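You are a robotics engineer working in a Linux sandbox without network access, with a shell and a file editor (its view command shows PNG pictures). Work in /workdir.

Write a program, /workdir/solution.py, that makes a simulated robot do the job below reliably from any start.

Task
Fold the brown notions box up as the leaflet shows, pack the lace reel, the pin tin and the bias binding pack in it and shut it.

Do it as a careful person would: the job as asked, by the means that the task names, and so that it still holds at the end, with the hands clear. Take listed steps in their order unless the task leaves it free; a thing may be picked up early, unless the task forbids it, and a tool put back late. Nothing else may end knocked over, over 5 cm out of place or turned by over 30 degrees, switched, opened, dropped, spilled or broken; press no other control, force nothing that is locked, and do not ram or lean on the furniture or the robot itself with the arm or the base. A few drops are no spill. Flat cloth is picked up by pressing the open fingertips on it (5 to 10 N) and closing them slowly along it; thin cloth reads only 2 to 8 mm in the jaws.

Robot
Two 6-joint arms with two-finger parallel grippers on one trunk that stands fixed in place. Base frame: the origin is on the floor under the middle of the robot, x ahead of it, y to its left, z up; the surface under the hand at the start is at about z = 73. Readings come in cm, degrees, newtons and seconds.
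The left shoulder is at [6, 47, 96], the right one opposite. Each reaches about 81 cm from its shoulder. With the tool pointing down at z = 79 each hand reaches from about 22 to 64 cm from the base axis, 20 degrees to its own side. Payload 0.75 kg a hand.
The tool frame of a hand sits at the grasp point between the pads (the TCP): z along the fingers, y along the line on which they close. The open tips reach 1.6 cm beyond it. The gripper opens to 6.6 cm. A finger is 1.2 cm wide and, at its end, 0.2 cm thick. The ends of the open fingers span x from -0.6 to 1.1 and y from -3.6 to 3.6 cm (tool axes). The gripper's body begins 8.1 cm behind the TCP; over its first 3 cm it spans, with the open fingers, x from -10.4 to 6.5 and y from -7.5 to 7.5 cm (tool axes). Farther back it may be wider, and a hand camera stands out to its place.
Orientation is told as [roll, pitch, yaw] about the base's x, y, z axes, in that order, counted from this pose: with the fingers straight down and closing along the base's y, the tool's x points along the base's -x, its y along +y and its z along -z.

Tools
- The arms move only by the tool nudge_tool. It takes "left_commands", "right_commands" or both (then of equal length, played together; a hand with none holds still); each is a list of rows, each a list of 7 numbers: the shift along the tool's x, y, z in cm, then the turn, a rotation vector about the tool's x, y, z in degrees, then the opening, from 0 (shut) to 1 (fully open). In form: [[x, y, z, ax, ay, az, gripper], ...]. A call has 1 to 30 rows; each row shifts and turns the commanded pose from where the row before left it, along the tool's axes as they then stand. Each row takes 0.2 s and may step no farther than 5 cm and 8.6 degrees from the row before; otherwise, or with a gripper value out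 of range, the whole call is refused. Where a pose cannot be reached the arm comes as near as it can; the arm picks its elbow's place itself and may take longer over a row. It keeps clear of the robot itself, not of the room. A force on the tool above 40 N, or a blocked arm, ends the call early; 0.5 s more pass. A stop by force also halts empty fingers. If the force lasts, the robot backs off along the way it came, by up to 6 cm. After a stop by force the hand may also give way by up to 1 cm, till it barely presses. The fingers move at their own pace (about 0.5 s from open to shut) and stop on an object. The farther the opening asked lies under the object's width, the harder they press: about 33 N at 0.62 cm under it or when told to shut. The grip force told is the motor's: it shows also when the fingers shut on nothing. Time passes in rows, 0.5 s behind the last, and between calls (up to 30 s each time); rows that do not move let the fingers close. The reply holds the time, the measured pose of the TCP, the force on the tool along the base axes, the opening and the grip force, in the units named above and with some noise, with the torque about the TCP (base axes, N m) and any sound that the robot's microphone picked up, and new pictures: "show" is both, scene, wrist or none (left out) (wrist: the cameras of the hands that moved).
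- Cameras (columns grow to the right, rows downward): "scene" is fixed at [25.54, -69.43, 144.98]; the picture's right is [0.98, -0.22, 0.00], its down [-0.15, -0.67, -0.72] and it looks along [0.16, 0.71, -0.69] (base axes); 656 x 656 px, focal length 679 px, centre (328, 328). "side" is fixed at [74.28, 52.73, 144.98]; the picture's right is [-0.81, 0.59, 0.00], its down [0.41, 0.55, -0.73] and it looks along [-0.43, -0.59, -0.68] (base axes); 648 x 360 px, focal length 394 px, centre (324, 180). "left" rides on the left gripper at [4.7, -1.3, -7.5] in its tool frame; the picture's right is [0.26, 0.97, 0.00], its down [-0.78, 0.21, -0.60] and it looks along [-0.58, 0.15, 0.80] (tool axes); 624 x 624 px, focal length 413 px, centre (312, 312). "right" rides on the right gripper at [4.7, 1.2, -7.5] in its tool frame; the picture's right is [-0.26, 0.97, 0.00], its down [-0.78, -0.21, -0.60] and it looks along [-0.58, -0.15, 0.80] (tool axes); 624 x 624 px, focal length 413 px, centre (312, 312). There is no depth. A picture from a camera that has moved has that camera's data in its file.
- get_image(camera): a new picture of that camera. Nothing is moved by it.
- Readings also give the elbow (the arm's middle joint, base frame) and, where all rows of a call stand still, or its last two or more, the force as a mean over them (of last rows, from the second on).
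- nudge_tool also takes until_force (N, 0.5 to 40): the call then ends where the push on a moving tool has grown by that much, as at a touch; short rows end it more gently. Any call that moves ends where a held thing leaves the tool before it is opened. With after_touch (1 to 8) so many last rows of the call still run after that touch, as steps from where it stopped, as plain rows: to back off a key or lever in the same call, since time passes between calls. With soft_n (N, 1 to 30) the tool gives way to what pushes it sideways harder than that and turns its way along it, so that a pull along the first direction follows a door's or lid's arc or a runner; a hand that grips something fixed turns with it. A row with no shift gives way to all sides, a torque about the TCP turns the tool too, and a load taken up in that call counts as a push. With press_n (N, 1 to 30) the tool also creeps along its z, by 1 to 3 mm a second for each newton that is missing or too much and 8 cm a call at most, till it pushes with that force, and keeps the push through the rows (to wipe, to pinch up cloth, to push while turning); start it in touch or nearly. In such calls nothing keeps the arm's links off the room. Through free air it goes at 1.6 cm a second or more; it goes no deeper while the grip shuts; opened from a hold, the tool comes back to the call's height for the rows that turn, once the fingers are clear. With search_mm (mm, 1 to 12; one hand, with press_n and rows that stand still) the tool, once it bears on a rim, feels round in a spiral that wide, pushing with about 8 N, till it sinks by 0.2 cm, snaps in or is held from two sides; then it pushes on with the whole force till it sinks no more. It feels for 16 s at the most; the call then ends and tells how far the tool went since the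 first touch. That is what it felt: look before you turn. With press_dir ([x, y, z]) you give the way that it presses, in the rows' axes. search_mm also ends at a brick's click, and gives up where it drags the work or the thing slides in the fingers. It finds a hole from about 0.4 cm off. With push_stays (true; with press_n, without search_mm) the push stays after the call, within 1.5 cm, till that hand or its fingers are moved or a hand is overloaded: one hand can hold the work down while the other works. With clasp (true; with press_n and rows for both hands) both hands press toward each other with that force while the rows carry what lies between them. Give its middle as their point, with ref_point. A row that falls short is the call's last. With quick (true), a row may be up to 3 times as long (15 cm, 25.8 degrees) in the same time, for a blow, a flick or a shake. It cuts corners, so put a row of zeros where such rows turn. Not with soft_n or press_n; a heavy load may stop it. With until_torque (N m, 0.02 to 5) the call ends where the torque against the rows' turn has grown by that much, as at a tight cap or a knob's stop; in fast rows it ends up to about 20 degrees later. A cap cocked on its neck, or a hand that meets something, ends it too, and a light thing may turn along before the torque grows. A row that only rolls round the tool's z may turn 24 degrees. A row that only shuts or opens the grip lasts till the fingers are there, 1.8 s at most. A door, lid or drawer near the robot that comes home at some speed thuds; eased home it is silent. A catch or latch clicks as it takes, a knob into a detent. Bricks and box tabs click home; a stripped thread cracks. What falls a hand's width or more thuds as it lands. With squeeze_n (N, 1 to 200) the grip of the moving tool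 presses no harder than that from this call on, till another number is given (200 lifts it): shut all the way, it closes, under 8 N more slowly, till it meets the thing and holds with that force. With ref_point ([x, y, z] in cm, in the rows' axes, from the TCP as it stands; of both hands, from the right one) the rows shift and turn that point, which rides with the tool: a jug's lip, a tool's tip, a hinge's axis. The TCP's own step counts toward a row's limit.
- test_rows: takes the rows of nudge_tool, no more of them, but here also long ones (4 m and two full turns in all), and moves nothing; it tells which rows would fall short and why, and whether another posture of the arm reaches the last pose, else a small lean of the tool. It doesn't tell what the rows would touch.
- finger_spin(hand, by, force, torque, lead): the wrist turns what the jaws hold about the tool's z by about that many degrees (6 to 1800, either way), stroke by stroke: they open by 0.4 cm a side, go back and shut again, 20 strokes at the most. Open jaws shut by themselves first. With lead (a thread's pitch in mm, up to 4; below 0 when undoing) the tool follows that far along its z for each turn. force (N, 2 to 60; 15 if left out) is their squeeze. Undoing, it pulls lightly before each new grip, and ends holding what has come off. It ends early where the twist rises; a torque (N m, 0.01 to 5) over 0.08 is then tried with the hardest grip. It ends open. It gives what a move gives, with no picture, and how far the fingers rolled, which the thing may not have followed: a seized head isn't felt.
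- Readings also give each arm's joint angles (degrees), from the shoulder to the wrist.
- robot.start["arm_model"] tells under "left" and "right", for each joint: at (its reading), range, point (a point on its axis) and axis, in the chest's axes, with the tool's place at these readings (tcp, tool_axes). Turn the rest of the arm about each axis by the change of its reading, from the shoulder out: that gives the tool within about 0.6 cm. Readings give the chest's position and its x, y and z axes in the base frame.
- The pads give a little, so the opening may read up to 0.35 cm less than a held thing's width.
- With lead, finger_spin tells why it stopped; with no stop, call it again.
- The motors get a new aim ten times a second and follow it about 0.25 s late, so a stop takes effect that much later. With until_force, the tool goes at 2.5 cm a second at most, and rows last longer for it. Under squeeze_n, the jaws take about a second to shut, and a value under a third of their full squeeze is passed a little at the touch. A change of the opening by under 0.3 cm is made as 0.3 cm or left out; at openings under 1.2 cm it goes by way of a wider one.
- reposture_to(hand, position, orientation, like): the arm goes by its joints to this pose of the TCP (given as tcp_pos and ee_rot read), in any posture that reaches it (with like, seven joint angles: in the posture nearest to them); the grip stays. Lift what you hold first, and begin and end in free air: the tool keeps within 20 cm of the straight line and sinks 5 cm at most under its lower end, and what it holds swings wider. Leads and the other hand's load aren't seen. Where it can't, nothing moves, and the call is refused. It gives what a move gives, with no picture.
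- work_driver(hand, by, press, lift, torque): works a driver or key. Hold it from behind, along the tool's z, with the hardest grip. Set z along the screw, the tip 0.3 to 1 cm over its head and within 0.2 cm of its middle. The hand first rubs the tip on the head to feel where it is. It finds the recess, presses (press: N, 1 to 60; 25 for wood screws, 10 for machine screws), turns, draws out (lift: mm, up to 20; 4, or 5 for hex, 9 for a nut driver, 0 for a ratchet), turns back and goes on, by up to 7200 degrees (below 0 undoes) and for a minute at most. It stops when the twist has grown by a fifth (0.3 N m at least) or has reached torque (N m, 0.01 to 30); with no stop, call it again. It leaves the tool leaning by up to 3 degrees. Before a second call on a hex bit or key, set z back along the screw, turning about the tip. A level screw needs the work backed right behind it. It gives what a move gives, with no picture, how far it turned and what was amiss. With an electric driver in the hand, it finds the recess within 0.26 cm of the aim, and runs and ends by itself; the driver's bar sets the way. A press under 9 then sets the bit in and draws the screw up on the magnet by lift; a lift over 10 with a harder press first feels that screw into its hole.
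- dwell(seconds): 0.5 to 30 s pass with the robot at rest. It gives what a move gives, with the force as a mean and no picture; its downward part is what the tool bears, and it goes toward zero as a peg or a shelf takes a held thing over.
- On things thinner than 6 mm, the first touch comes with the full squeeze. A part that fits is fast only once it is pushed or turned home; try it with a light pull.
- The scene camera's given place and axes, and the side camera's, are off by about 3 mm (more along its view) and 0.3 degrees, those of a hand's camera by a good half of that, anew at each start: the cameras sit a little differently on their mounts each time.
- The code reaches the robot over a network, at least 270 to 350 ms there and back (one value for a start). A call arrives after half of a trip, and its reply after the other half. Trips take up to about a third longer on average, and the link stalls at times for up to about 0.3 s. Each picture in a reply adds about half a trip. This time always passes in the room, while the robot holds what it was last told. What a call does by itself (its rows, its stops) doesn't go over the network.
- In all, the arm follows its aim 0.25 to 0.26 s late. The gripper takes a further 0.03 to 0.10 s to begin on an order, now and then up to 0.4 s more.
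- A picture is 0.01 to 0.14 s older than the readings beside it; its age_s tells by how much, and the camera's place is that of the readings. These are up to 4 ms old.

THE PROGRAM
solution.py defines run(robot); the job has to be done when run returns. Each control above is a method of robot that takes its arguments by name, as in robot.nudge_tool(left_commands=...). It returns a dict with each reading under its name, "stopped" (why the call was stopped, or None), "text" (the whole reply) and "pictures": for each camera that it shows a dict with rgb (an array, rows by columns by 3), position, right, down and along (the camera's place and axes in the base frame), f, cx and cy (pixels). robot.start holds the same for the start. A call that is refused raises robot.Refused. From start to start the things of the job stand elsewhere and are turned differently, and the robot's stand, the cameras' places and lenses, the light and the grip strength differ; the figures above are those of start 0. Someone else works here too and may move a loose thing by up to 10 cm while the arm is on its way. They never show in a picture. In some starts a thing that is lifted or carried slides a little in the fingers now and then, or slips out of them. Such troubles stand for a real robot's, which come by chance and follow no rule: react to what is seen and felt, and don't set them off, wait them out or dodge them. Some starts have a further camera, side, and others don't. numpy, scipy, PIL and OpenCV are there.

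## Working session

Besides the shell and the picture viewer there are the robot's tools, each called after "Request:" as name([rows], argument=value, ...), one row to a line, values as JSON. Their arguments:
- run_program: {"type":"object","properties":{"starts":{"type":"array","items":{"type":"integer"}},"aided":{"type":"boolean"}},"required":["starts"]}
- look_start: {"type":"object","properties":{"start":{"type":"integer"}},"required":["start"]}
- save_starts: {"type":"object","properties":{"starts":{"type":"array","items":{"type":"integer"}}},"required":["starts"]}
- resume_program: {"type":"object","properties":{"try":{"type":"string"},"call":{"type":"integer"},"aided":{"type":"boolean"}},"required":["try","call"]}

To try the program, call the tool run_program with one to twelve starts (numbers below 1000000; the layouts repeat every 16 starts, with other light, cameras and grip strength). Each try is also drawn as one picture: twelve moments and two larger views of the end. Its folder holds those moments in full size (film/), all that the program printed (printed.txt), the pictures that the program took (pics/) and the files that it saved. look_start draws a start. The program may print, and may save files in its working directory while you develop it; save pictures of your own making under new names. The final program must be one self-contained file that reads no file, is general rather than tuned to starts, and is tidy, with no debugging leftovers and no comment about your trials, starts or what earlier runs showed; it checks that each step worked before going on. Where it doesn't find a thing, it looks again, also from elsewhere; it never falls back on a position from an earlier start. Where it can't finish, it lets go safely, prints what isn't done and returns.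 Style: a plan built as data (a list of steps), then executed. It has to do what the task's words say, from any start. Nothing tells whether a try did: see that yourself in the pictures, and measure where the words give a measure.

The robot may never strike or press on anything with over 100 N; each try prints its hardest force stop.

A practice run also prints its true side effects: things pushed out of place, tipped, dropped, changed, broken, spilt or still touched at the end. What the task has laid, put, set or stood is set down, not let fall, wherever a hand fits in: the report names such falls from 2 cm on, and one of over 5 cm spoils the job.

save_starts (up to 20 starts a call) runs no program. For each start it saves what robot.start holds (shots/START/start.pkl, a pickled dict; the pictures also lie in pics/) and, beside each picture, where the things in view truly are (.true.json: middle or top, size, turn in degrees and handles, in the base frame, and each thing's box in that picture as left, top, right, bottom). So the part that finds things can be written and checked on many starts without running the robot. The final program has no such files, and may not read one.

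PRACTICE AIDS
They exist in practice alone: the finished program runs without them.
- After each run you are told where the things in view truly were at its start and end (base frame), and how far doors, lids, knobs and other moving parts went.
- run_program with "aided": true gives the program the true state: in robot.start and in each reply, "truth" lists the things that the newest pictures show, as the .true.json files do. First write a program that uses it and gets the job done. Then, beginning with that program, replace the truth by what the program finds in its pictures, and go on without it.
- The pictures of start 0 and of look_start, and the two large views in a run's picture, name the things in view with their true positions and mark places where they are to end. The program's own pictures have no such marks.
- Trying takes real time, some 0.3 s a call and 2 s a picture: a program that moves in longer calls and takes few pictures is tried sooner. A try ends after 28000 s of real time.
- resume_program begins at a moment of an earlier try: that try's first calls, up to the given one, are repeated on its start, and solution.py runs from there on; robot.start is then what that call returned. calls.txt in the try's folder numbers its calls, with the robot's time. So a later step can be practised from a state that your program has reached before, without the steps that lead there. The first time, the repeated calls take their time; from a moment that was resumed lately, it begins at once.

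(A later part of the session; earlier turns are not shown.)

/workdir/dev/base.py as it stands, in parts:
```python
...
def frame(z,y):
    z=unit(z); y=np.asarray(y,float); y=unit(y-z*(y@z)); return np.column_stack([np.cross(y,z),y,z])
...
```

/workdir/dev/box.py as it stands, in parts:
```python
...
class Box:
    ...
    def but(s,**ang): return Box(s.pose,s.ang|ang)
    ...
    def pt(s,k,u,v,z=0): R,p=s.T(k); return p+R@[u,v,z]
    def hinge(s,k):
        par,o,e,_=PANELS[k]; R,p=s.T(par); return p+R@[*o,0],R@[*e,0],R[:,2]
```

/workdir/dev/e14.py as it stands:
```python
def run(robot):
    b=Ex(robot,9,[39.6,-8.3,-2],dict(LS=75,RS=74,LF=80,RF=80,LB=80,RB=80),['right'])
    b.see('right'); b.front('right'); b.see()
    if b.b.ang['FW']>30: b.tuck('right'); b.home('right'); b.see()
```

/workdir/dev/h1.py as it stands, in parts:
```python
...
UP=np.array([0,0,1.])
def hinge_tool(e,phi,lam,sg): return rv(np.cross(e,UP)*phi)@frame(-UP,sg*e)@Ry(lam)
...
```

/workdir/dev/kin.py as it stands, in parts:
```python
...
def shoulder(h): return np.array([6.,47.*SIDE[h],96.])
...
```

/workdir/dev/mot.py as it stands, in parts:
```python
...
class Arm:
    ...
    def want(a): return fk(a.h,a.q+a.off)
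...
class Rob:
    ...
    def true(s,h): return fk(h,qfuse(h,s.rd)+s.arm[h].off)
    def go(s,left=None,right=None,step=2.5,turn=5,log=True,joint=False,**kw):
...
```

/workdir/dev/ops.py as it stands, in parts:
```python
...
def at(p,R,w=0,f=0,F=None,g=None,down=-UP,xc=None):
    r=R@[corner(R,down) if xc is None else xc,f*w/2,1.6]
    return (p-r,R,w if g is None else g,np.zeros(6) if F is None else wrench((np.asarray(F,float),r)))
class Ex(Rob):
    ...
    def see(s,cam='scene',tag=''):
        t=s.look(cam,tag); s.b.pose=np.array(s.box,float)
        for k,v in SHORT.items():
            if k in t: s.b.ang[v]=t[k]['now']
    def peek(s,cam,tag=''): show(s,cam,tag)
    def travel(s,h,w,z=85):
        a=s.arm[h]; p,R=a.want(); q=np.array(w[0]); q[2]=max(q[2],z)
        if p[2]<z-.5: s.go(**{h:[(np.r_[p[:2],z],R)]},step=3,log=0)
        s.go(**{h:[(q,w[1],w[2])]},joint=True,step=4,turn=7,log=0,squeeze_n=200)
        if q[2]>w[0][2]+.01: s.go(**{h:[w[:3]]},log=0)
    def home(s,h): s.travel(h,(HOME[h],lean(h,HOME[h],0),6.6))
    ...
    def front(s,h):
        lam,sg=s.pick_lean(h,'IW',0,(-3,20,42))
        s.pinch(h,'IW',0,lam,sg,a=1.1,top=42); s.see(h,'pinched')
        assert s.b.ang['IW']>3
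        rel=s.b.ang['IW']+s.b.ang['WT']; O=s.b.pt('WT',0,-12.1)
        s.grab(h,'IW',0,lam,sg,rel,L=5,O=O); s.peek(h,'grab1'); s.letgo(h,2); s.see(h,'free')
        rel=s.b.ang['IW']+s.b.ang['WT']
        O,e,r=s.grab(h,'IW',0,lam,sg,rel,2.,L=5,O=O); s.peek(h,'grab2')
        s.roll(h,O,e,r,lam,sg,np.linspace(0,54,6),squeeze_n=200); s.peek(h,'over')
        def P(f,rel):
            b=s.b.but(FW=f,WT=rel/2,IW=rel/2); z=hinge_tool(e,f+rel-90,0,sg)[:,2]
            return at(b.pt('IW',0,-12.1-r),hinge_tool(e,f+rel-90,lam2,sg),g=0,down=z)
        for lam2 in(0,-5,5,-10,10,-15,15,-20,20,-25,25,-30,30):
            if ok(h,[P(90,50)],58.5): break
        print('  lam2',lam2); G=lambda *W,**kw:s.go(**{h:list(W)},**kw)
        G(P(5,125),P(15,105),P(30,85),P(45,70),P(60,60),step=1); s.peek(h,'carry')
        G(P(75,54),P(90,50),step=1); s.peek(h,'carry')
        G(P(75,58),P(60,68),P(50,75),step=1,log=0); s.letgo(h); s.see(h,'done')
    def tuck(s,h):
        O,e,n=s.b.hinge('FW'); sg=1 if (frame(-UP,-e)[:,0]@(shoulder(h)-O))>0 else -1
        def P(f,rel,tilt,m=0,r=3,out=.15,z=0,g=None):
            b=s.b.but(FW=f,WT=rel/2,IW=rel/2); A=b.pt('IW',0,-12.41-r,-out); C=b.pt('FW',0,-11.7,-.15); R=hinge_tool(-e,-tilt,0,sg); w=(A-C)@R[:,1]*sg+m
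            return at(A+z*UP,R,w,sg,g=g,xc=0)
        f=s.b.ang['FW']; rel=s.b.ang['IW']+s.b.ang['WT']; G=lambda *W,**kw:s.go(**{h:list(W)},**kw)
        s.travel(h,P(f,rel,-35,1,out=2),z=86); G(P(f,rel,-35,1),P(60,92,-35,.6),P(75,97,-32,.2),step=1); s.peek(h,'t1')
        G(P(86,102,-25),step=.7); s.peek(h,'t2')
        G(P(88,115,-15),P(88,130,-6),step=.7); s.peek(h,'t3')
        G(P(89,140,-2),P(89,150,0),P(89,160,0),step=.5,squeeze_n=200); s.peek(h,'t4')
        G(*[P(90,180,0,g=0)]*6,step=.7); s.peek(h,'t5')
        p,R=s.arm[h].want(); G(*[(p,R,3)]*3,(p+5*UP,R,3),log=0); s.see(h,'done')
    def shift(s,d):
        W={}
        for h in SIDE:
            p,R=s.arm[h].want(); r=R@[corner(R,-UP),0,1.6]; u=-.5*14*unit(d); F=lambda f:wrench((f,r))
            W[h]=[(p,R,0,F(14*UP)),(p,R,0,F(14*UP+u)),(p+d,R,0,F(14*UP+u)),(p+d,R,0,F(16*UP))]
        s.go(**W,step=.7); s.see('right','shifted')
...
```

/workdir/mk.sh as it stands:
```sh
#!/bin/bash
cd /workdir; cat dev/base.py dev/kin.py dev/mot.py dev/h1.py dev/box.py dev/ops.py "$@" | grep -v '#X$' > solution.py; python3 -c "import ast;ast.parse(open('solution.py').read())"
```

Request:
resume_program(try="027_start9", call=137, aided=true)

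```text
start 9: the program crashed; ended at 301 s after 20 calls; force stops 0; side effects: notions box inner is still touched; notions box lid is still touched; picture: runs/033_start9/film.png
truly, at the start (base frame, cm): brown notions box middle [44.6, -11.6, 73.1], turned 3.0 degrees; lace reel middle [44.2, 34.4, 73.9], turned -4.0 degrees; brown notions box inside top [44.6, -11.4, 73.3], turned 3.0 degrees; pin tin middle [34.6, -34.6, 73.9], turned 95.0 degrees; bias binding pack middle [32.8, 25.2, 73.8], turned -43.0 degrees; brown notions box left front ear middle [34.0, -21.6, 73.1], turned to -0.0 degrees (shut 90.0, open 0.0); brown notions box left side middle [33.5, -12.1, 73.1], turned to 0.0 degrees (shut 90.0, open 0.0); brown notions box front wall middle [45.0, -20.9, 73.1], turned to -0.0 degrees (shut 90.0, open 0.0); brown notions box wall top middle [45.1, -23.6, 73.1], turned to -0.0 degrees (shut 90.0, open 0.0); brown notions box inner wall middle [45.3, -26.3, 73.1], turned to 0.0 degrees (shut 90.0, open 0.0); brown notions box lid flap middle [43.4, 14.9, 73.1], turned to 0.0 degrees (shut 90.0, open 0.0); brown notions box left back ear middle [33.1, -2.8, 73.1], turned to 0.0 degrees (shut 90.0, open 0.0); brown notions box back wall middle [44.2, -2.3, 73.1], turned to -0.0 degrees (shut 90.0, open 0.0); brown notions box left lid wing middle [33.8, 6.4, 73.1], turned to 0.0 degrees (shut 90.0, open 0.0); brown notions box lid middle [43.8, 6.5, 73.1], turned to -0.0 degrees (shut 90.0, open 0.0); brown notions box right front ear middle [56.1, -20.6, 73.1], turned to -0.0 degrees (shut 90.0, open 0.0)
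truly, at the end (base frame, cm): brown notions box middle [39.7, -8.3, 73.2], turned -2.0 degrees; lace reel middle [44.2, 34.4, 73.9], turned -4.0 degrees; brown notions box inside top [39.7, -8.2, 73.3], turned -2.0 degrees; pin tin middle [34.6, -34.6, 73.9], turned 95.0 degrees; bias binding pack middle [34.2, 37.0, 73.8], turned -43.0 degrees; brown notions box inner wall middle [39.3, -20.7, 76.0], turned to 76.8 degrees (shut 90.0, open 0.0); brown notions box lid middle [40.2, 9.8, 73.1], turned to 0.0 degrees (shut 90.0, open 0.0); brown notions box wall top middle [39.3, -20.4, 73.5], turned to 9.2 degrees (shut 90.0, open 0.0); brown notions box front wall middle [39.4, -17.7, 73.3], turned to 3.6 degrees (shut 90.0, open 0.0); brown notions box lid flap middle [40.5, 18.1, 73.1], turned to 0.1 degrees (shut 90.0, open 0.0); brown notions box left front ear middle [33.0, -15.2, 76.2], turned to 80.2 degrees (shut 90.0, open 0.0); brown notions box right front ear middle [46.0, -15.6, 76.2], turned to 79.3 degrees (shut 90.0, open 0.0); brown notions box left lid wing middle [30.2, 10.4, 73.2], turned to 0.1 degrees (shut 90.0, open 0.0); brown notions box right lid wing middle [50.2, 9.8, 73.2], turned to 0.1 degrees (shut 90.0, open 0.0); brown notions box back wall middle [40.0, 1.0, 73.1], turned to -0.0 degrees (shut 90.0, open 0.0); brown notions box left back ear middle [33.2, -1.1, 76.2], turned to 80.3 degrees (shut 90.0, open 0.0)
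truly, parts that move: brown notions box left front ear turns from 90 (shut) to 0 (open) degrees: -0 at the start, -0 to 80.2 on the way, 80.2 at the end; brown notions box left side turns from 90 (shut) to 0 (open) degrees: 0 at the start, 0 to 0 on the way, 0 at the end; brown notions box front wall turns from 90 (shut) to 0 (open) degrees: -0 at the start, -0.1 to 3.6 on the way, 3.6 at the end; brown notions box wall top turns from 90 (shut) to 0 (open) degrees: -0 at the start, -0.1 to 12.1 on the way, 9.2 at the end; brown notions box inner wall turns from 90 (shut) to 0 (open) degrees: 0 at the start, 0 to 76.8 on the way, 76.8 at the end; brown notions box lid flap turns from 90 (shut) to 0 (open) degrees: 0 at the start, 0 to 0.1 on the way, 0.1 at the end; brown notions box left back ear turns from 90 (shut) to 0 (open) degrees: 0 at the start, 0 to 80.4 on the way, 80.3 at the end; brown notions box back wall turns from 90 (shut) to 0 (open) degrees: -0 at the start, -0.1 to -0 on the way, -0 at the end
    [2] [39.6, -8.3, 73.2] -2.0 0 LF=80 RF=79 LB=80 RB=80
  lean IW right 0 -1
#7 t=278 r e=[-0.19 -0.11 -0.04] er=[-0.2  0.4  0.3] F=[-2. -2. 28.] w=5.54 g=11.3
#8 t=282 r e=[-0.14 -0.37 -0.22] er=[-0.4  0.2 -0.3] F=[-5. -7. 20.] w=4.73 g=10.3
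   pinched [10] [39.7, -8.3, 73.2] -2.0 0 LF=80 RF=79 LB=80 RB=80 IW=15
#13 t=292 r e=[-0.14 -0.38 -0.03] er=[-0.   0.2 -0.2] F=[-9. -8.  4.] w=0.18 g=30.1
   grab1 [14] [39.7, -8.3, 73.2] -2.0 0 LF=80 RF=79 LB=80 RB=80 FW=2 WT=12 IW=76
   free [16] [39.7, -8.3, 73.2] -2.0 0 LF=80 RF=79 LB=80 RB=80 WT=1 IW=38
#19 t=300 r e=[ 0.02 -0.36  0.09] er=[ 0.   0.1 -0.2] F=[-7. -8.  4.] w=0.18 g=30.1
   grab2 [20] [39.7, -8.3, 73.2] -2.0 0 LF=80 RF=79 LB=80 RB=80 FW=4 WT=9 IW=77
Traceback (most recent call last):
  File "solution.py", line 346, in run
    b.see('right'); b.front('right'); b.see()
                    ~~~~~~~^^^^^^^^^
  File "solution.py", line 314, in front
    s.roll(h,O,e,r,lam,sg,np.linspace(0,54,6),squeeze_n=200); s.peek(h,'over')
    ~~~~~~^^^^^^^^^^^^^^^^^^^^^^^^^^^^^^^^^^^^^^^^^^^^^^^^^^
  File "solution.py", line 263, in roll
    s.go(**{h:[P(f) for f in phi]},**kw)
    ~~~~^^^^^^^^^^^^^^^^^^^^^^^^^^^^^^^^
  File "solution.py", line 146, in go
    a=s.arm[h]; rows[h].append(a.row(q1+(q2-q1)*k/n if joint else a.solve(p+(p2-p)*k/n,R@rv(d*k/n)),g,w1+(w2-w1)*k/n))
                                                                  ~~~~~~~^^^^^^^^^^^^^^^^^^^^^^^^^^
  File "solution.py", line 115, in solve
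    if q is None or (q<LO+1).any() or (q>HI-1).any() or q[2]<20: raise RuntimeError(f'unreachable {a.h} {p} {q}')
                                                                 ^^^^^^^^^^^^^^^^^^^^^^^^^^^^^^^^^^^^^^^^^^^^^^^^
RuntimeError: unreachable right [ 39.43 -16.67  75.86] [ 53.85  70.99  43.73 -29.26 111.18  56.71]
```

```bash
cd /workdir && sed -i "s/s.pick_lean(h,'IW',0,(-3,20,42))/s.pick_lean(h,'IW',0,(-3,20,42,56))/" dev/ops.py && ./mk.sh dev/e14.py
```

```text
(no output)
```

Request:
resume_program(try="027_start9", call=137, aided=true)

```text
start 9: the program ran to its end; ended at 341 s after 47 calls; force stops 2, the hardest at 50 N; side effects: none; picture: runs/034_start9/film.png
truly, at the start (base frame, cm): brown notions box middle [44.6, -11.6, 73.1], turned 3.0 degrees; lace reel middle [44.2, 34.4, 73.9], turned -4.0 degrees; brown notions box inside top [44.6, -11.4, 73.3], turned 3.0 degrees; pin tin middle [34.6, -34.6, 73.9], turned 95.0 degrees; bias binding pack middle [32.8, 25.2, 73.8], turned -43.0 degrees; brown notions box left front ear middle [34.0, -21.6, 73.1], turned to -0.0 degrees (shut 90.0, open 0.0); brown notions box left side middle [33.5, -12.1, 73.1], turned to 0.0 degrees (shut 90.0, open 0.0); brown notions box front wall middle [45.0, -20.9, 73.1], turned to -0.0 degrees (shut 90.0, open 0.0); brown notions box wall top middle [45.1, -23.6, 73.1], turned to -0.0 degrees (shut 90.0, open 0.0); brown notions box inner wall middle [45.3, -26.3, 73.1], turned to 0.0 degrees (shut 90.0, open 0.0); brown notions box lid flap middle [43.4, 14.9, 73.1], turned to 0.0 degrees (shut 90.0, open 0.0); brown notions box left back ear middle [33.1, -2.8, 73.1], turned to 0.0 degrees (shut 90.0, open 0.0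); brown notions box back wall middle [44.2, -2.3, 73.1], turned to -0.0 degrees (shut 90.0, open 0.0); brown notions box left lid wing middle [33.8, 6.4, 73.1], turned to 0.0 degrees (shut 90.0, open 0.0); brown notions box lid middle [43.8, 6.5, 73.1], turned to -0.0 degrees (shut 90.0, open 0.0); brown notions box right front ear middle [56.1, -20.6, 73.1], turned to -0.0 degrees (shut 90.0, open 0.0)
truly, at the end (base frame, cm): brown notions box middle [40.4, -5.0, 73.2], turned 0.0 degrees; lace reel middle [44.2, 34.4, 73.9], turned -4.0 degrees; pin tin middle [34.6, -34.6, 73.9], turned 95.0 degrees; bias binding pack middle [34.2, 37.0, 73.8], turned -43.0 degrees; brown notions box lid middle [40.4, 13.2, 73.2], turned to 0.0 degrees (shut 90.0, open 0.0); brown notions box back wall middle [40.4, 4.4, 73.1], turned to -0.0 degrees (shut 90.0, open 0.0); brown notions box left lid wing middle [30.4, 13.4, 73.2], turned to 0.2 degrees (shut 90.0, open 0.0); brown notions box lid flap middle [40.4, 21.5, 73.2], turned to 0.1 degrees (shut 90.0, open 0.0); brown notions box right lid wing middle [50.4, 13.5, 73.2], turned to 0.1 degrees (shut 90.0, open 0.0); brown notions box left back ear middle [33.7, 2.1, 76.1], turned to 79.9 degrees (shut 90.0, open 0.0); brown notions box right back ear middle [47.1, 2.1, 76.2], turned to 79.9 degrees (shut 90.0, open 0.0); brown notions box left side middle [31.2, -5.0, 75.5], turned to 75.1 degrees (shut 90.0, open 0.0); brown notions box right side middle [49.7, -4.9, 75.5], turned to 74.7 degrees (shut 90.0, open 0.0); brown notions box left front ear middle [34.0, -12.0, 76.2], turned to 80.6 degrees (shut 90.0, open 0.0); brown notions box right front ear middle [47.0, -12.0, 76.2], turned to 79.6 degrees (shut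 90.0, open 0.0); brown notions box front wall middle [40.5, -13.4, 75.1], turned to 52.2 degrees (shut 90.0, open 0.0)
truly, parts that move: brown notions box left front ear turns from 90 (shut) to 0 (open) degrees: -0 at the start, -0 to 138 on the way, 80.6 at the end; brown notions box left side turns from 90 (shut) to 0 (open) degrees: 0 at the start, 0 to 82.8 on the way, 75.1 at the end; brown notions box front wall turns from 90 (shut) to 0 (open) degrees: -0 at the start, -0.1 to 94 on the way, 52.2 at the end; brown notions box wall top turns from 90 (shut) to 0 (open) degrees: -0 at the start, -0.1 to 11.7 on the way, 1.5 at the end; brown notions box inner wall turns from 90 (shut) to 0 (open) degrees: 0 at the start, 0 to 134.7 on the way, 71.5 at the end; brown notions box lid flap turns from 90 (shut) to 0 (open) degrees: 0 at the start, 0 to 0.1 on the way, 0.1 at the end; brown notions box left back ear turns from 90 (shut) to 0 (open) degrees: 0 at the start, 0 to 80.4 on the way, 79.9 at the end; brown notions box back wall turns from 90 (shut) to 0 (open) degrees: -0 at the start, -0.1 to 5 on the way, -0 at the end
4  0.8] F=[-11.  -8.  28.] w=5.46 g=11.5
#8 t=283 r e=[-0.19 -0.56 -0.23] er=[-1.1  0.3 -0.5] F=[-6. -9. 20.] w=4.34 g=5.7
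   pinched [10] [39.6, -8.3, 73.2] -2.0 0 LF=80 RF=79 LB=80 RB=80 IW=16
#13 t=292 r e=[-0.04 -0.35 -0.02] er=[-0.4  0.1 -0.3] F=[-6. -7.  3.] w=0.18 g=29.9
   grab1 [14] [39.7, -8.3, 73.2] -2.0 0 LF=80 RF=79 LB=80 RB=80 FW=3 WT=12 IW=75
   free [16] [39.7, -8.3, 73.2] -2.0 0 LF=80 RF=79 LB=80 RB=80 WT=1 IW=37
#19 t=301 r e=[-0.02 -0.36  0.04] er=[-0.5  0.3 -0.3] F=[-7. -8.  4.] w=0.18 g=30.2
   grab2 [20] [39.7, -8.3, 73.2] -2.0 0 LF=80 RF=79 LB=80 RB=80 FW=2 WT=10 IW=79
#21 t=306 r e=[ 0.03 -0.52 -0.03] er=[-0.4  0.5 -0.5] F=[-10. -15.   7.] w=0.18 g=30.0
   over [22] [39.7, -8.3, 73.2] -2.0 0 LS=69 RS=74 LF=80 RF=79 WT=10 IW=135
  lam2 -15
#23 t=309 r e=[ 0.31 -1.45 -0.16] er=[-1.6  1.4 -0.6] F=[-10. -15.   4.] w=0.21 g=29.9
   carry [24] [40.0, -8.3, 73.6] -1.0 4 LS=69 RS=74 LF=80 RF=79 FW=42 WT=4 IW=74 BW=4
#25 t=312 r e=[ 0.27 -0.56  0.01] er=[-0.3  0.7 -0.4] F=[ -9. -18.   4.] w=0.18 g=30.1
   carry [26] [40.0, -8.3, 73.2] -1.0 0 LS=69 RS=72 LF=90 RF=88 FW=86 WT=1 IW=54
   done [29] [40.0, -8.3, 73.2] -1.0 0 LF=80 RF=80 LB=80 RB=80 FW=42 WT=1 IW=71
    [30] [40.0, -8.3, 73.2] -1.0 0 LF=80 RF=80 LB=80 FW=42 WT=1 IW=71
#34 t=326 r e=[-0.11 -0.03  0.1 ] er=[ 0.1 -0.1  0.1] F=[-8. -7.  7.] w=3.85 g=1.6
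   t1 [35] [40.0, -8.3, 73.1] -1.0 0 LS=71 LF=110 RF=104 FW=76 WT=4 IW=93
#36 t=328 r e=[ 0.01 -0.15  0.26] er=[ 0.5  0.2 -0.5] F=[-9. -7.  9.] w=3.59 g=3.5
   t2 [37] [40.0, -8.3, 73.1] -1.0 0 LS=79 LF=132 RF=125 FW=91 WT=2 IW=92
#38 t=331 r e=[0.08 0.39 1.65] er=[ 1.  -0.8  0.4] F=[-16. -14.  26.] w=3.28 g=5.9
   t3 [39] [40.0, -8.3, 73.1] -1.0 0 LS=83 LF=138 RF=131 FW=94 WT=6 IW=88
   TXT ['stopped in row 3 (right hand): the force on the tool passed its limit at 40 N (the readings are from after the stop); the commanded pose is now the measured one']
#40 t=332 r e=[0. 0. 0.] er=[0. 0. 0.] F=[4. 4. 2.] w=4.13 g=0.8
   t4 [41] [40.2, -8.2, 73.1] -1.0 0 RS=80 LF=117 RF=115 FW=93 WT=3 IW=89
   TXT ['stopped in row 7 (right hand): the force on the tool passed its limit at 50 N (the readings are from after the stop); the commanded pose is now the measured one']
#42 t=335 r e=[0. 0. 0.] er=[0. 0. 0.] F=[-0. -1.  1.] w=0.05 g=0.4
   t5 [43] [40.3, -6.7, 73.1] 0.0 0 RS=77 LF=92 RF=92 FW=88 WT=4 IW=83
   done [45] [40.4, -5.0, 73.2] 0.0 0 RF=80 LB=80 RB=80 FW=52 WT=2 IW=72
    [47] [40.4, -5.0, 73.2] 0.0 0 LS=75 RS=75 LF=81 RF=80 LB=80 RB=80
```

```bash
cd /workdir && sed -n 165,170p runs/034_start9/calls.txt; python3 - <<'E'
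s=open('dev/ops.py').read()
i=s.index("    def tuck(s,h):"); j=s.index("    def shift(")
s=s[:i]+'''    def tuck(s,h):
        O,e,n=s.b.hinge('FW'); sg=1 if (frame(-UP,-e)[:,0]@(shoulder(h)-O))>0 else -1
        def T(f,tilt,w=6.6,out=0,back=0,g=None,hT=3.7):
            R=hinge_tool(-e,-tilt,0,sg); p=s.b.but(FW=f).pt('FW',0,-6.9-hT,-.15-out)
            return at(p-back*R[:,2],R,w,-sg,g=g,xc=0)
        def P(f,rel,wt=5,r=3.3,g=None):
            b=s.b.but(FW=f,WT=wt,IW=rel-wt); d=b.pt('IW',0,-12.41-r,-.15)-b.pt('FW',0,-6.9-3.7,-.15)
            tilt=min(0,-np.degrees(np.arctan2(d[2],-d@e))); R=hinge_tool(-e,-tilt,0,sg)
            return T(f,tilt,d@R[:,1]*sg,g=g,hT=3.7+min(0,d[2]))
        f=s.b.ang['FW']; G=lambda *W,**kw:s.go(**{h:list(W)},**kw)
        s.travel(h,T(f,-25,out=1.5,back=7),z=86); G(T(f,-25,out=1.5),T(60,-30),T(75,-42),T(86,-52),step=1); s.peek(h,'t1')
        G(T(86,-52,5.6),T(86,-52,4.6),P(86,75),P(86,90),P(86,100),step=.7,squeeze_n=200); s.peek(h,'t2')
        G(P(86,115),P(87,130,10),step=.7); s.peek(h,'t3')
        G(P(88,140,20),P(88,150,30),P(89,160,45),step=.5); s.peek(h,'t4')
        G(*[P(90,180,90,r=2.4,g=0)]*6,step=.7); s.peek(h,'t5')
        p,R=s.arm[h].want(); G(*[(p,R,3)]*3,(p+5*UP,R,3),log=0); s.see(h,'done')
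'''+s[j:]
open('dev/ops.py','w').write(s)
E
cat > dev/e14.py <<'E'
def run(robot):
    b=Ex(robot,9,[40,-8.3,-1.3],dict(LS=75,RS=74,LF=80,RF=80,LB=80,RB=80,FW=42,IW=71),['right'])
    b.see('right'); b.tuck('right'); b.home('right'); b.see()
E
./mk.sh dev/e14.py
```

```text
165 317.3 s nudge_tool
166 317.6 s get_image
167 318.1 s get_image
168 319.3 s nudge_tool
169 322.9 s nudge_tool
170 324.1 s nudge_tool
```

Request:
resume_program(try="034_start9", call=167, aided=true)

```text
start 9: the program ran to its end; ended at 347 s after 20 calls; force stops 0; side effects: notions box lid is still touched; picture: runs/035_start9/film.png
truly, at the start (base frame, cm): brown notions box middle [44.6, -11.6, 73.1], turned 3.0 degrees; lace reel middle [44.2, 34.4, 73.9], turned -4.0 degrees; brown notions box inside top [44.6, -11.4, 73.3], turned 3.0 degrees; pin tin middle [34.6, -34.6, 73.9], turned 95.0 degrees; bias binding pack middle [32.8, 25.2, 73.8], turned -43.0 degrees; brown notions box left front ear middle [34.0, -21.6, 73.1], turned to -0.0 degrees (shut 90.0, open 0.0); brown notions box left side middle [33.5, -12.1, 73.1], turned to 0.0 degrees (shut 90.0, open 0.0); brown notions box front wall middle [45.0, -20.9, 73.1], turned to -0.0 degrees (shut 90.0, open 0.0); brown notions box wall top middle [45.1, -23.6, 73.1], turned to -0.0 degrees (shut 90.0, open 0.0); brown notions box inner wall middle [45.3, -26.3, 73.1], turned to 0.0 degrees (shut 90.0, open 0.0); brown notions box lid flap middle [43.4, 14.9, 73.1], turned to 0.0 degrees (shut 90.0, open 0.0); brown notions box left back ear middle [33.1, -2.8, 73.1], turned to 0.0 degrees (shut 90.0, open 0.0); brown notions box back wall middle [44.2, -2.3, 73.1], turned to -0.0 degrees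 (shut 90.0, open 0.0); brown notions box left lid wing middle [33.8, 6.4, 73.1], turned to 0.0 degrees (shut 90.0, open 0.0); brown notions box lid middle [43.8, 6.5, 73.1], turned to -0.0 degrees (shut 90.0, open 0.0); brown notions box right front ear middle [56.1, -20.6, 73.1], turned to -0.0 degrees (shut 90.0, open 0.0)
truly, at the end (base frame, cm): brown notions box middle [39.5, -8.7, 73.2], turned -2.0 degrees; lace reel middle [44.2, 34.4, 73.9], turned -4.0 degrees; pin tin middle [34.6, -34.6, 73.9], turned 95.0 degrees; bias binding pack middle [34.2, 37.0, 73.8], turned -43.0 degrees; brown notions box lid middle [40.2, 9.4, 73.1], turned to 0.6 degrees (shut 90.0, open 0.0); brown notions box lid flap middle [40.4, 17.7, 73.2], turned to 0.1 degrees (shut 90.0, open 0.0); brown notions box left lid wing middle [30.2, 10.0, 73.2], turned to 0.1 degrees (shut 90.0, open 0.0); brown notions box right lid wing middle [50.2, 9.3, 73.2], turned to 0.1 degrees (shut 90.0, open 0.0); brown notions box back wall middle [39.8, 0.6, 73.2], turned to -0.8 degrees (shut 90.0, open 0.0); brown notions box left back ear middle [33.1, -1.5, 76.2], turned to 80.1 degrees (shut 90.0, open 0.0); brown notions box right back ear middle [46.5, -1.9, 76.2], turned to 80.2 degrees (shut 90.0, open 0.0); brown notions box left side middle [30.2, -8.4, 75.5], turned to 75.1 degrees (shut 90.0, open 0.0); brown notions box right side middle [48.8, -9.1, 75.5], turned to 74.7 degrees (shut 90.0, open 0.0); brown notions box inner wall middle [39.2, -18.2, 79.2], turned to 71.4 degrees (shut 90.0, open 0.0); brown notions box wall top middle [39.1, -19.2, 76.9], turned to 1.3 degrees (shut 90.0, open 0.0); brown notions box left front ear middle [32.8, -15.5, 76.2], turned to 81.8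 degrees (shut 90.0, open 0.0)
truly, parts that move: brown notions box left front ear turns from 90 (shut) to 0 (open) degrees: -0 at the start, -0 to 143.9 on the way, 81.8 at the end; brown notions box left side turns from 90 (shut) to 0 (open) degrees: 0 at the start, 0 to 92.1 on the way, 75.1 at the end; brown notions box front wall turns from 90 (shut) to 0 (open) degrees: -0 at the start, -0.1 to 87.2 on the way, 47.3 at the end; brown notions box wall top turns from 90 (shut) to 0 (open) degrees: -0 at the start, -6.6 to 11.7 on the way, 1.3 at the end; brown notions box inner wall turns from 90 (shut) to 0 (open) degrees: 0 at the start, 0 to 134.7 on the way, 71.4 at the end; brown notions box lid flap turns from 90 (shut) to 0 (open) degrees: 0 at the start, 0 to 0.1 on the way, 0.1 at the end; brown notions box left back ear turns from 90 (shut) to 0 (open) degrees: 0 at the start, 0 to 80.4 on the way, 80.1 at the end; brown notions box back wall turns from 90 (shut) to 0 (open) degrees: -0 at the start, -0.8 to 5.8 on the way, -0.8 at the end
    [2] [40.0, -8.3, 73.2] -1.0 0 LF=80 RF=80 LB=80 FW=42 WT=1 IW=71
#6 t=329 r e=[ 0.21 -0.51 -0.34] er=[-0.6  0.1 -0.3] F=[ 1. -2.  4.] w=6.6 g=0.5
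   t1 [7] [40.0, -8.3, 73.6] -1.0 3 RS=72 LF=81 RF=82 FW=70 WT=1 IW=71 BW=2 LID=1
#8 t=332 r e=[0.35 0.01 0.21] er=[ 0.2 -0.2 -0.5] F=[-5. -2.  4.] w=4.76 g=26.5
   t2 [9] [40.2, -8.3, 73.5] -1.0 3 RS=75 LF=115 RF=112 FW=73 WT=-3 IW=104 BW=3
#10 t=334 r e=[0.16 0.86 0.6 ] er=[ 1.6 -0.6 -0.7] F=[-4. -1.  4.] w=4.5 g=24.8
   t3 [11] [40.0, -8.3, 73.4] -1.0 2 LS=92 RS=91 LF=144 RF=138 FW=87 WT=-3 IW=107
#12 t=337 r e=[0.17 0.97 1.4 ] er=[ 1.3 -0.8 -0.3] F=[ 0.  4. 22.] w=4.42 g=29.1
   t4 [13] [40.0, -8.4, 73.1] -1.0 0 LS=92 RS=91 LF=143 RF=137 FW=87 WT=-7 IW=111
#14 t=339 r e=[0.18 1.28 1.29] er=[ 1.8 -1.4 -0.2] F=[ 7. 10.  5.] w=4.42 g=28.3
   t5 [15] [40.0, -8.4, 73.1] -1.0 0 LS=92 RS=90 LF=141 RF=136 FW=86 WT=-7 IW=112
   done [17] [39.9, -8.1, 75.7] -1.0 15 RS=90 LF=99 RF=93 FW=56 WT=4 IW=117 BW=6 LID=9
    [20] [39.5, -8.7, 73.2] -2.0 0 LS=75 RS=75 LB=80 RB=80 WT=1 IW=71 BW=-1
```

```bash
cd /workdir && cat > dev/e16.py <<'E'
def tuck(s,h):
    O,e,n=s.b.hinge('FW'); sg=1 if (frame(-UP,-e)[:,0]@(shoulder(h)-O))>0 else -1; bias=np.zeros(3)
    def T(f,tilt,w=6.6,out=0,back=0,g=None,hT=3.3,z=0):
        R=hinge_tool(-e,-tilt,0,sg); p=s.b.but(FW=f).pt('FW',0,-6.9-hT,-.15-out)
        return at(p-back*R[:,2]+bias+z*UP,R,w,-sg,g=g,xc=0)
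    def P(f,rel,wt=3,g=None,hT=3.3):
        b=s.b.but(FW=f,WT=wt,IW=rel-wt); d=b.pt('IW',0,-17.1,-.15)-b.pt('FW',0,-6.9-hT,-.15)
        tilt=min(0,-np.degrees(np.arctan2(d[2],-d@e)-np.arcsin(.9/np.linalg.norm(d)))); R=hinge_tool(-e,-tilt,0,sg)
        return T(f,tilt,d@R[:,1]*sg,g=g,hT=hT)
    f=s.b.ang['FW']; G=lambda *W,**kw:s.go(**{h:list(W)},**kw)
    s.travel(h,T(f,-30,out=1.2,back=7,hT=4.2),z=86); G(T(f,-30,out=1.2,hT=4.2),T(f,-30,out=.5,hT=4.4),T(60,-30,hT=3.6),step=1); s.peek(h)
    for f in(70,78,84,88):
        G(T(f,-30),step=1); bias-=(s.true(h)[0]-s.arm[h].want()[0]+bias)*[1,1,0]; s.peek(h)
    G(T(88,-30)); s.peek(h)
    for rel in(72,82,92,102,115,130,145):
        G(P(88,rel),P(88,rel),step=.7,squeeze_n=20); s.peek(h,str(rel))
    G(*[P(90,180,90,g=0)]*6,step=.7,squeeze_n=200); s.peek(h,'t5')
    p,R=s.arm[h].want(); G(*[(p,R,3)]*3,(p+5*UP,R,3),log=0); s.see(h,'done')
def run(robot):
    b=Ex(robot,9,[40,-8.3,-1.3],dict(LS=75,RS=74,LF=80,RF=80,LB=80,RB=80,FW=42,IW=71),['right'])
    b.see('right'); tuck(b,'right'); b.home('right'); b.see()
E
./mk.sh dev/e16.py
```

```text
(no output)
```

Request:
resume_program(try="034_start9", call=167, aided=true)

```text
start 9: the program ran to its end; ended at 360 s after 38 calls; force stops 0; side effects: none; picture: runs/036_start9/film.png
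truly, at the start (base frame, cm): brown notions box middle [44.6, -11.6, 73.1], turned 3.0 degrees; lace reel middle [44.2, 34.4, 73.9], turned -4.0 degrees; brown notions box inside top [44.6, -11.4, 73.3], turned 3.0 degrees; pin tin middle [34.6, -34.6, 73.9], turned 95.0 degrees; bias binding pack middle [32.8, 25.2, 73.8], turned -43.0 degrees; brown notions box left front ear middle [34.0, -21.6, 73.1], turned to -0.0 degrees (shut 90.0, open 0.0); brown notions box left side middle [33.5, -12.1, 73.1], turned to 0.0 degrees (shut 90.0, open 0.0); brown notions box front wall middle [45.0, -20.9, 73.1], turned to -0.0 degrees (shut 90.0, open 0.0); brown notions box wall top middle [45.1, -23.6, 73.1], turned to -0.0 degrees (shut 90.0, open 0.0); brown notions box inner wall middle [45.3, -26.3, 73.1], turned to 0.0 degrees (shut 90.0, open 0.0); brown notions box lid flap middle [43.4, 14.9, 73.1], turned to 0.0 degrees (shut 90.0, open 0.0); brown notions box left back ear middle [33.1, -2.8, 73.1], turned to 0.0 degrees (shut 90.0, open 0.0); brown notions box back wall middle [44.2, -2.3, 73.1], turned to -0.0 degrees (shut 90.0, open 0.0); brown notions box left lid wing middle [33.8, 6.4, 73.1], turned to 0.0 degrees (shut 90.0, open 0.0); brown notions box lid middle [43.8, 6.5, 73.1], turned to -0.0 degrees (shut 90.0, open 0.0); brown notions box right front ear middle [56.1, -20.6, 73.1], turned to -0.0 degrees (shut 90.0, open 0.0)
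truly, at the end (base frame, cm): brown notions box middle [39.5, -2.3, 73.2], turned -1.0 degrees; lace reel middle [44.2, 34.4, 73.9], turned -4.0 degrees; brown notions box inside top [39.5, -2.1, 73.3], turned -1.0 degrees; pin tin middle [34.6, -34.6, 73.9], turned 95.0 degrees; bias binding pack middle [34.2, 37.0, 73.8], turned -43.0 degrees; brown notions box back wall middle [39.6, 7.0, 73.2], turned to -0.0 degrees (shut 90.0, open 0.0); brown notions box lid middle [39.7, 15.8, 73.2], turned to 0.0 degrees (shut 90.0, open 0.0); brown notions box right back ear middle [46.4, 4.7, 76.2], turned to 80.0 degrees (shut 90.0, open 0.0); brown notions box left back ear middle [32.7, 4.8, 76.3], turned to 80.0 degrees (shut 90.0, open 0.0); brown notions box right lid wing middle [49.7, 16.0, 73.2], turned to 0.1 degrees (shut 90.0, open 0.0); brown notions box left lid wing middle [29.7, 16.2, 73.2], turned to 0.1 degrees (shut 90.0, open 0.0); brown notions box lid flap middle [39.8, 24.2, 73.2], turned to 0.1 degrees (shut 90.0, open 0.0); brown notions box right side middle [48.9, -2.4, 75.5], turned to 72.3 degrees (shut 90.0, open 0.0); brown notions box left side middle [30.1, -2.2, 75.4], turned to 70.7 degrees (shut 90.0, open 0.0); brown notions box right front ear middle [46.1, -9.5, 76.3], turned to 79.2 degrees (shut 90.0, open 0.0); brown notions box left front ear middle [32.7, -9.3, 76.4], turned to 80.2 degrees (shut 90.0, open 0.0)
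truly, parts that move: brown notions box left front ear turns from 90 (shut) to 0 (open) degrees: -0 at the start, -0 to 96.9 on the way, 80.2 at the end; brown notions box left side turns from 90 (shut) to 0 (open) degrees: 0 at the start, 0 to 70.7 on the way, 70.7 at the end; brown notions box front wall turns from 90 (shut) to 0 (open) degrees: -0 at the start, -0 to 88.7 on the way, 41.4 at the end; brown notions box wall top turns from 90 (shut) to 0 (open) degrees: -0 at the start, -2.4 to 1 on the way, -1.4 at the end; brown notions box inner wall turns from 90 (shut) to 0 (open) degrees: 0 at the start, 0 to 71.4 on the way, 55.2 at the end; brown notions box lid flap turns from 90 (shut) to 0 (open) degrees: 0 at the start, 0 to 0.1 on the way, 0.1 at the end; brown notions box left back ear turns from 90 (shut) to 0 (open) degrees: 0 at the start, 0 to 80.3 on the way, 80 at the end; brown notions box back wall turns from 90 (shut) to 0 (open) degrees: -0 at the start, -0 to 3.3 on the way, -0 at the end
.2] -1.0 0 LF=80 RF=80 LB=80 FW=42 WT=1 IW=71
#6 t=328 r e=[ 0.1  -0.31 -0.12] er=[-0.3  0.1 -0.2] F=[-7. -5.  3.] w=6.6 g=0.4
    [7] [40.0, -8.3, 73.3] -1.0 1 LS=69 LF=80 RF=80 FW=54 WT=1 IW=71 BW=1
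#8 t=330 r e=[ 0.17 -0.44 -0.18] er=[-0.3  0.2 -0.2] F=[-7. -6.  4.] w=6.6 g=0.2
    [9] [40.0, -8.3, 73.3] -1.0 1 RS=72 LF=80 RF=80 FW=58 WT=1 IW=71 BW=1
#10 t=331 r e=[ 0.39 -0.7  -0.19] er=[-0.4  0.2 -0.5] F=[-6. -8.  4.] w=6.6 g=0.4
    [11] [40.0, -8.3, 73.3] -1.0 1 RS=72 LF=81 RF=82 FW=70 WT=1 IW=71 BW=1
#12 t=332 r e=[ 0.59 -0.97 -0.14] er=[-0.4  0.1 -0.6] F=[-5. -8.  5.] w=6.6 g=0.7
    [13] [40.0, -8.3, 73.3] -1.0 1 RS=71 LF=84 RF=85 FW=77 WT=1 IW=71 BW=1
#14 t=334 r e=[ 0.8  -1.16 -0.19] er=[-0.5  0.1 -0.9] F=[-5. -9.  3.] w=6.6 g=0.2
    [15] [40.0, -8.3, 73.3] -1.0 1 RS=71 LF=90 RF=88 FW=83 WT=1 IW=69 BW=1
#16 t=336 r e=[ 1.01 -1.3  -0.2 ] er=[-0.6 -0.  -0.9] F=[ 1. -7.  0.] w=6.6 g=0.4
    [17] [40.0, -8.3, 73.3] -1.0 1 RS=71 LF=92 RF=90 FW=84 WT=1 IW=68 BW=1
#18 t=338 r e=[ 0.84 -1.08 -0.22] er=[-0.6 -0.7 -0.8] F=[10.  1. -6.] w=5.82 g=5.3
   72 [19] [40.0, -8.3, 73.2] -1.0 1 LS=70 LF=97 RF=95 FW=88 IW=67 BW=1
   TXT ['stopped in row 3 (right hand): the held thing left the tool; the commanded pose is now the measured one']
#20 t=340 r e=[0. 0. 0.] er=[0. 0. 0.] F=[-0. -2.  0.] w=5.62 g=0.8
   82 [21] [40.2, -8.3, 73.2] -1.0 0 LS=71 LF=88 RF=87 FW=83 WT=-2 IW=70
#22 t=342 r e=[ 0.98 -0.73  0.73] er=[ 0.  -0.7 -0.8] F=[ -7. -10.   3.] w=5.38 g=1.7
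   92 [23] [40.1, -8.1, 73.6] -1.0 3 LS=71 LF=95 RF=94 FW=89 WT=-1 IW=66 BW=3
#24 t=344 r e=[0.42 0.07 0.71] er=[ 0.4 -0.8 -0.3] F=[-7. -8.  2.] w=4.89 g=0.4
   102 [25] [39.8, -5.2, 73.9] -2.0 5 LF=81 RF=80 LB=80 FW=60 IW=70 BW=3 LID=2
#26 t=346 r e=[0.2  0.38 0.76] er=[ 0.8 -0.7  0.2] F=[-6. -7.  1.] w=4.47 g=0.1
   115 [27] [39.8, -3.6, 73.3] -2.0 1 LF=80 RF=80 LB=80 RB=80 FW=53 IW=70 BW=1
#28 t=348 r e=[0.24 0.35 0.59] er=[ 0.7 -0.9  0.3] F=[ 8.  9. -5.] w=3.87 g=0.0
   130 [29] [39.8, -3.2, 73.2] -2.0 0 LF=80 RF=80 LB=80 RB=80 FW=48 IW=70
#30 t=349 r e=[0.17 0.42 0.6 ] er=[ 0.6 -0.9  0.3] F=[ 8.  9. -6.] w=2.99 g=0.0
   145 [31] [39.8, -2.9, 73.2] -2.0 0 LF=80 RF=79 LB=80 RB=80 FW=49 IW=70
#32 t=352 r e=[0.16 0.4  0.66] er=[ 0.5 -0.9  0.3] F=[8. 9. 0.] w=0.21 g=30.4
   t5 [33] [39.5, -2.3, 73.3] -1.0 1 LF=80 RF=79 LB=80 RB=80 FW=41 WT=-2 IW=52 LID=1
   done [35] [39.5, -2.3, 73.2] -1.0 0 LF=80 RF=79 LB=80 RB=80 FW=41 WT=-1 IW=55
    [38] [39.5, -2.3, 73.2] -1.0 0 LS=71 RS=72 LF=80 RF=79 LB=80 RB=80
```

```bash
cd /workdir && ls && wc -l dev/*.py
```

```text
dev
lib0.py
mk.sh
pics
plot.py
runs
sheet.py
shots
solution.py
start0
tmp
   30 dev/an1.py
   25 dev/an2.py
   61 dev/an3.py
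   11 dev/an4.py
   63 dev/base.py
   15 dev/box.py
   29 dev/e1.py
   23 dev/e10.py
   33 dev/e11.py
   19 dev/e12.py
    7 dev/e13.py
    3 dev/e14.py
   20 dev/e15.py
   21 dev/e16.py
   27 dev/e2.py
   18 dev/e3.py
   24 dev/e4.py
   10 dev/e5.py
   18 dev/e6.py
   27 dev/e7.py
   14 dev/e8.py
   17 dev/e9.py
   52 dev/fit0.py
   38 dev/fitlib.py
    8 dev/h1.py
   35 dev/kin.py
   72 dev/mot.py
  155 dev/ops.py
  875 total
```

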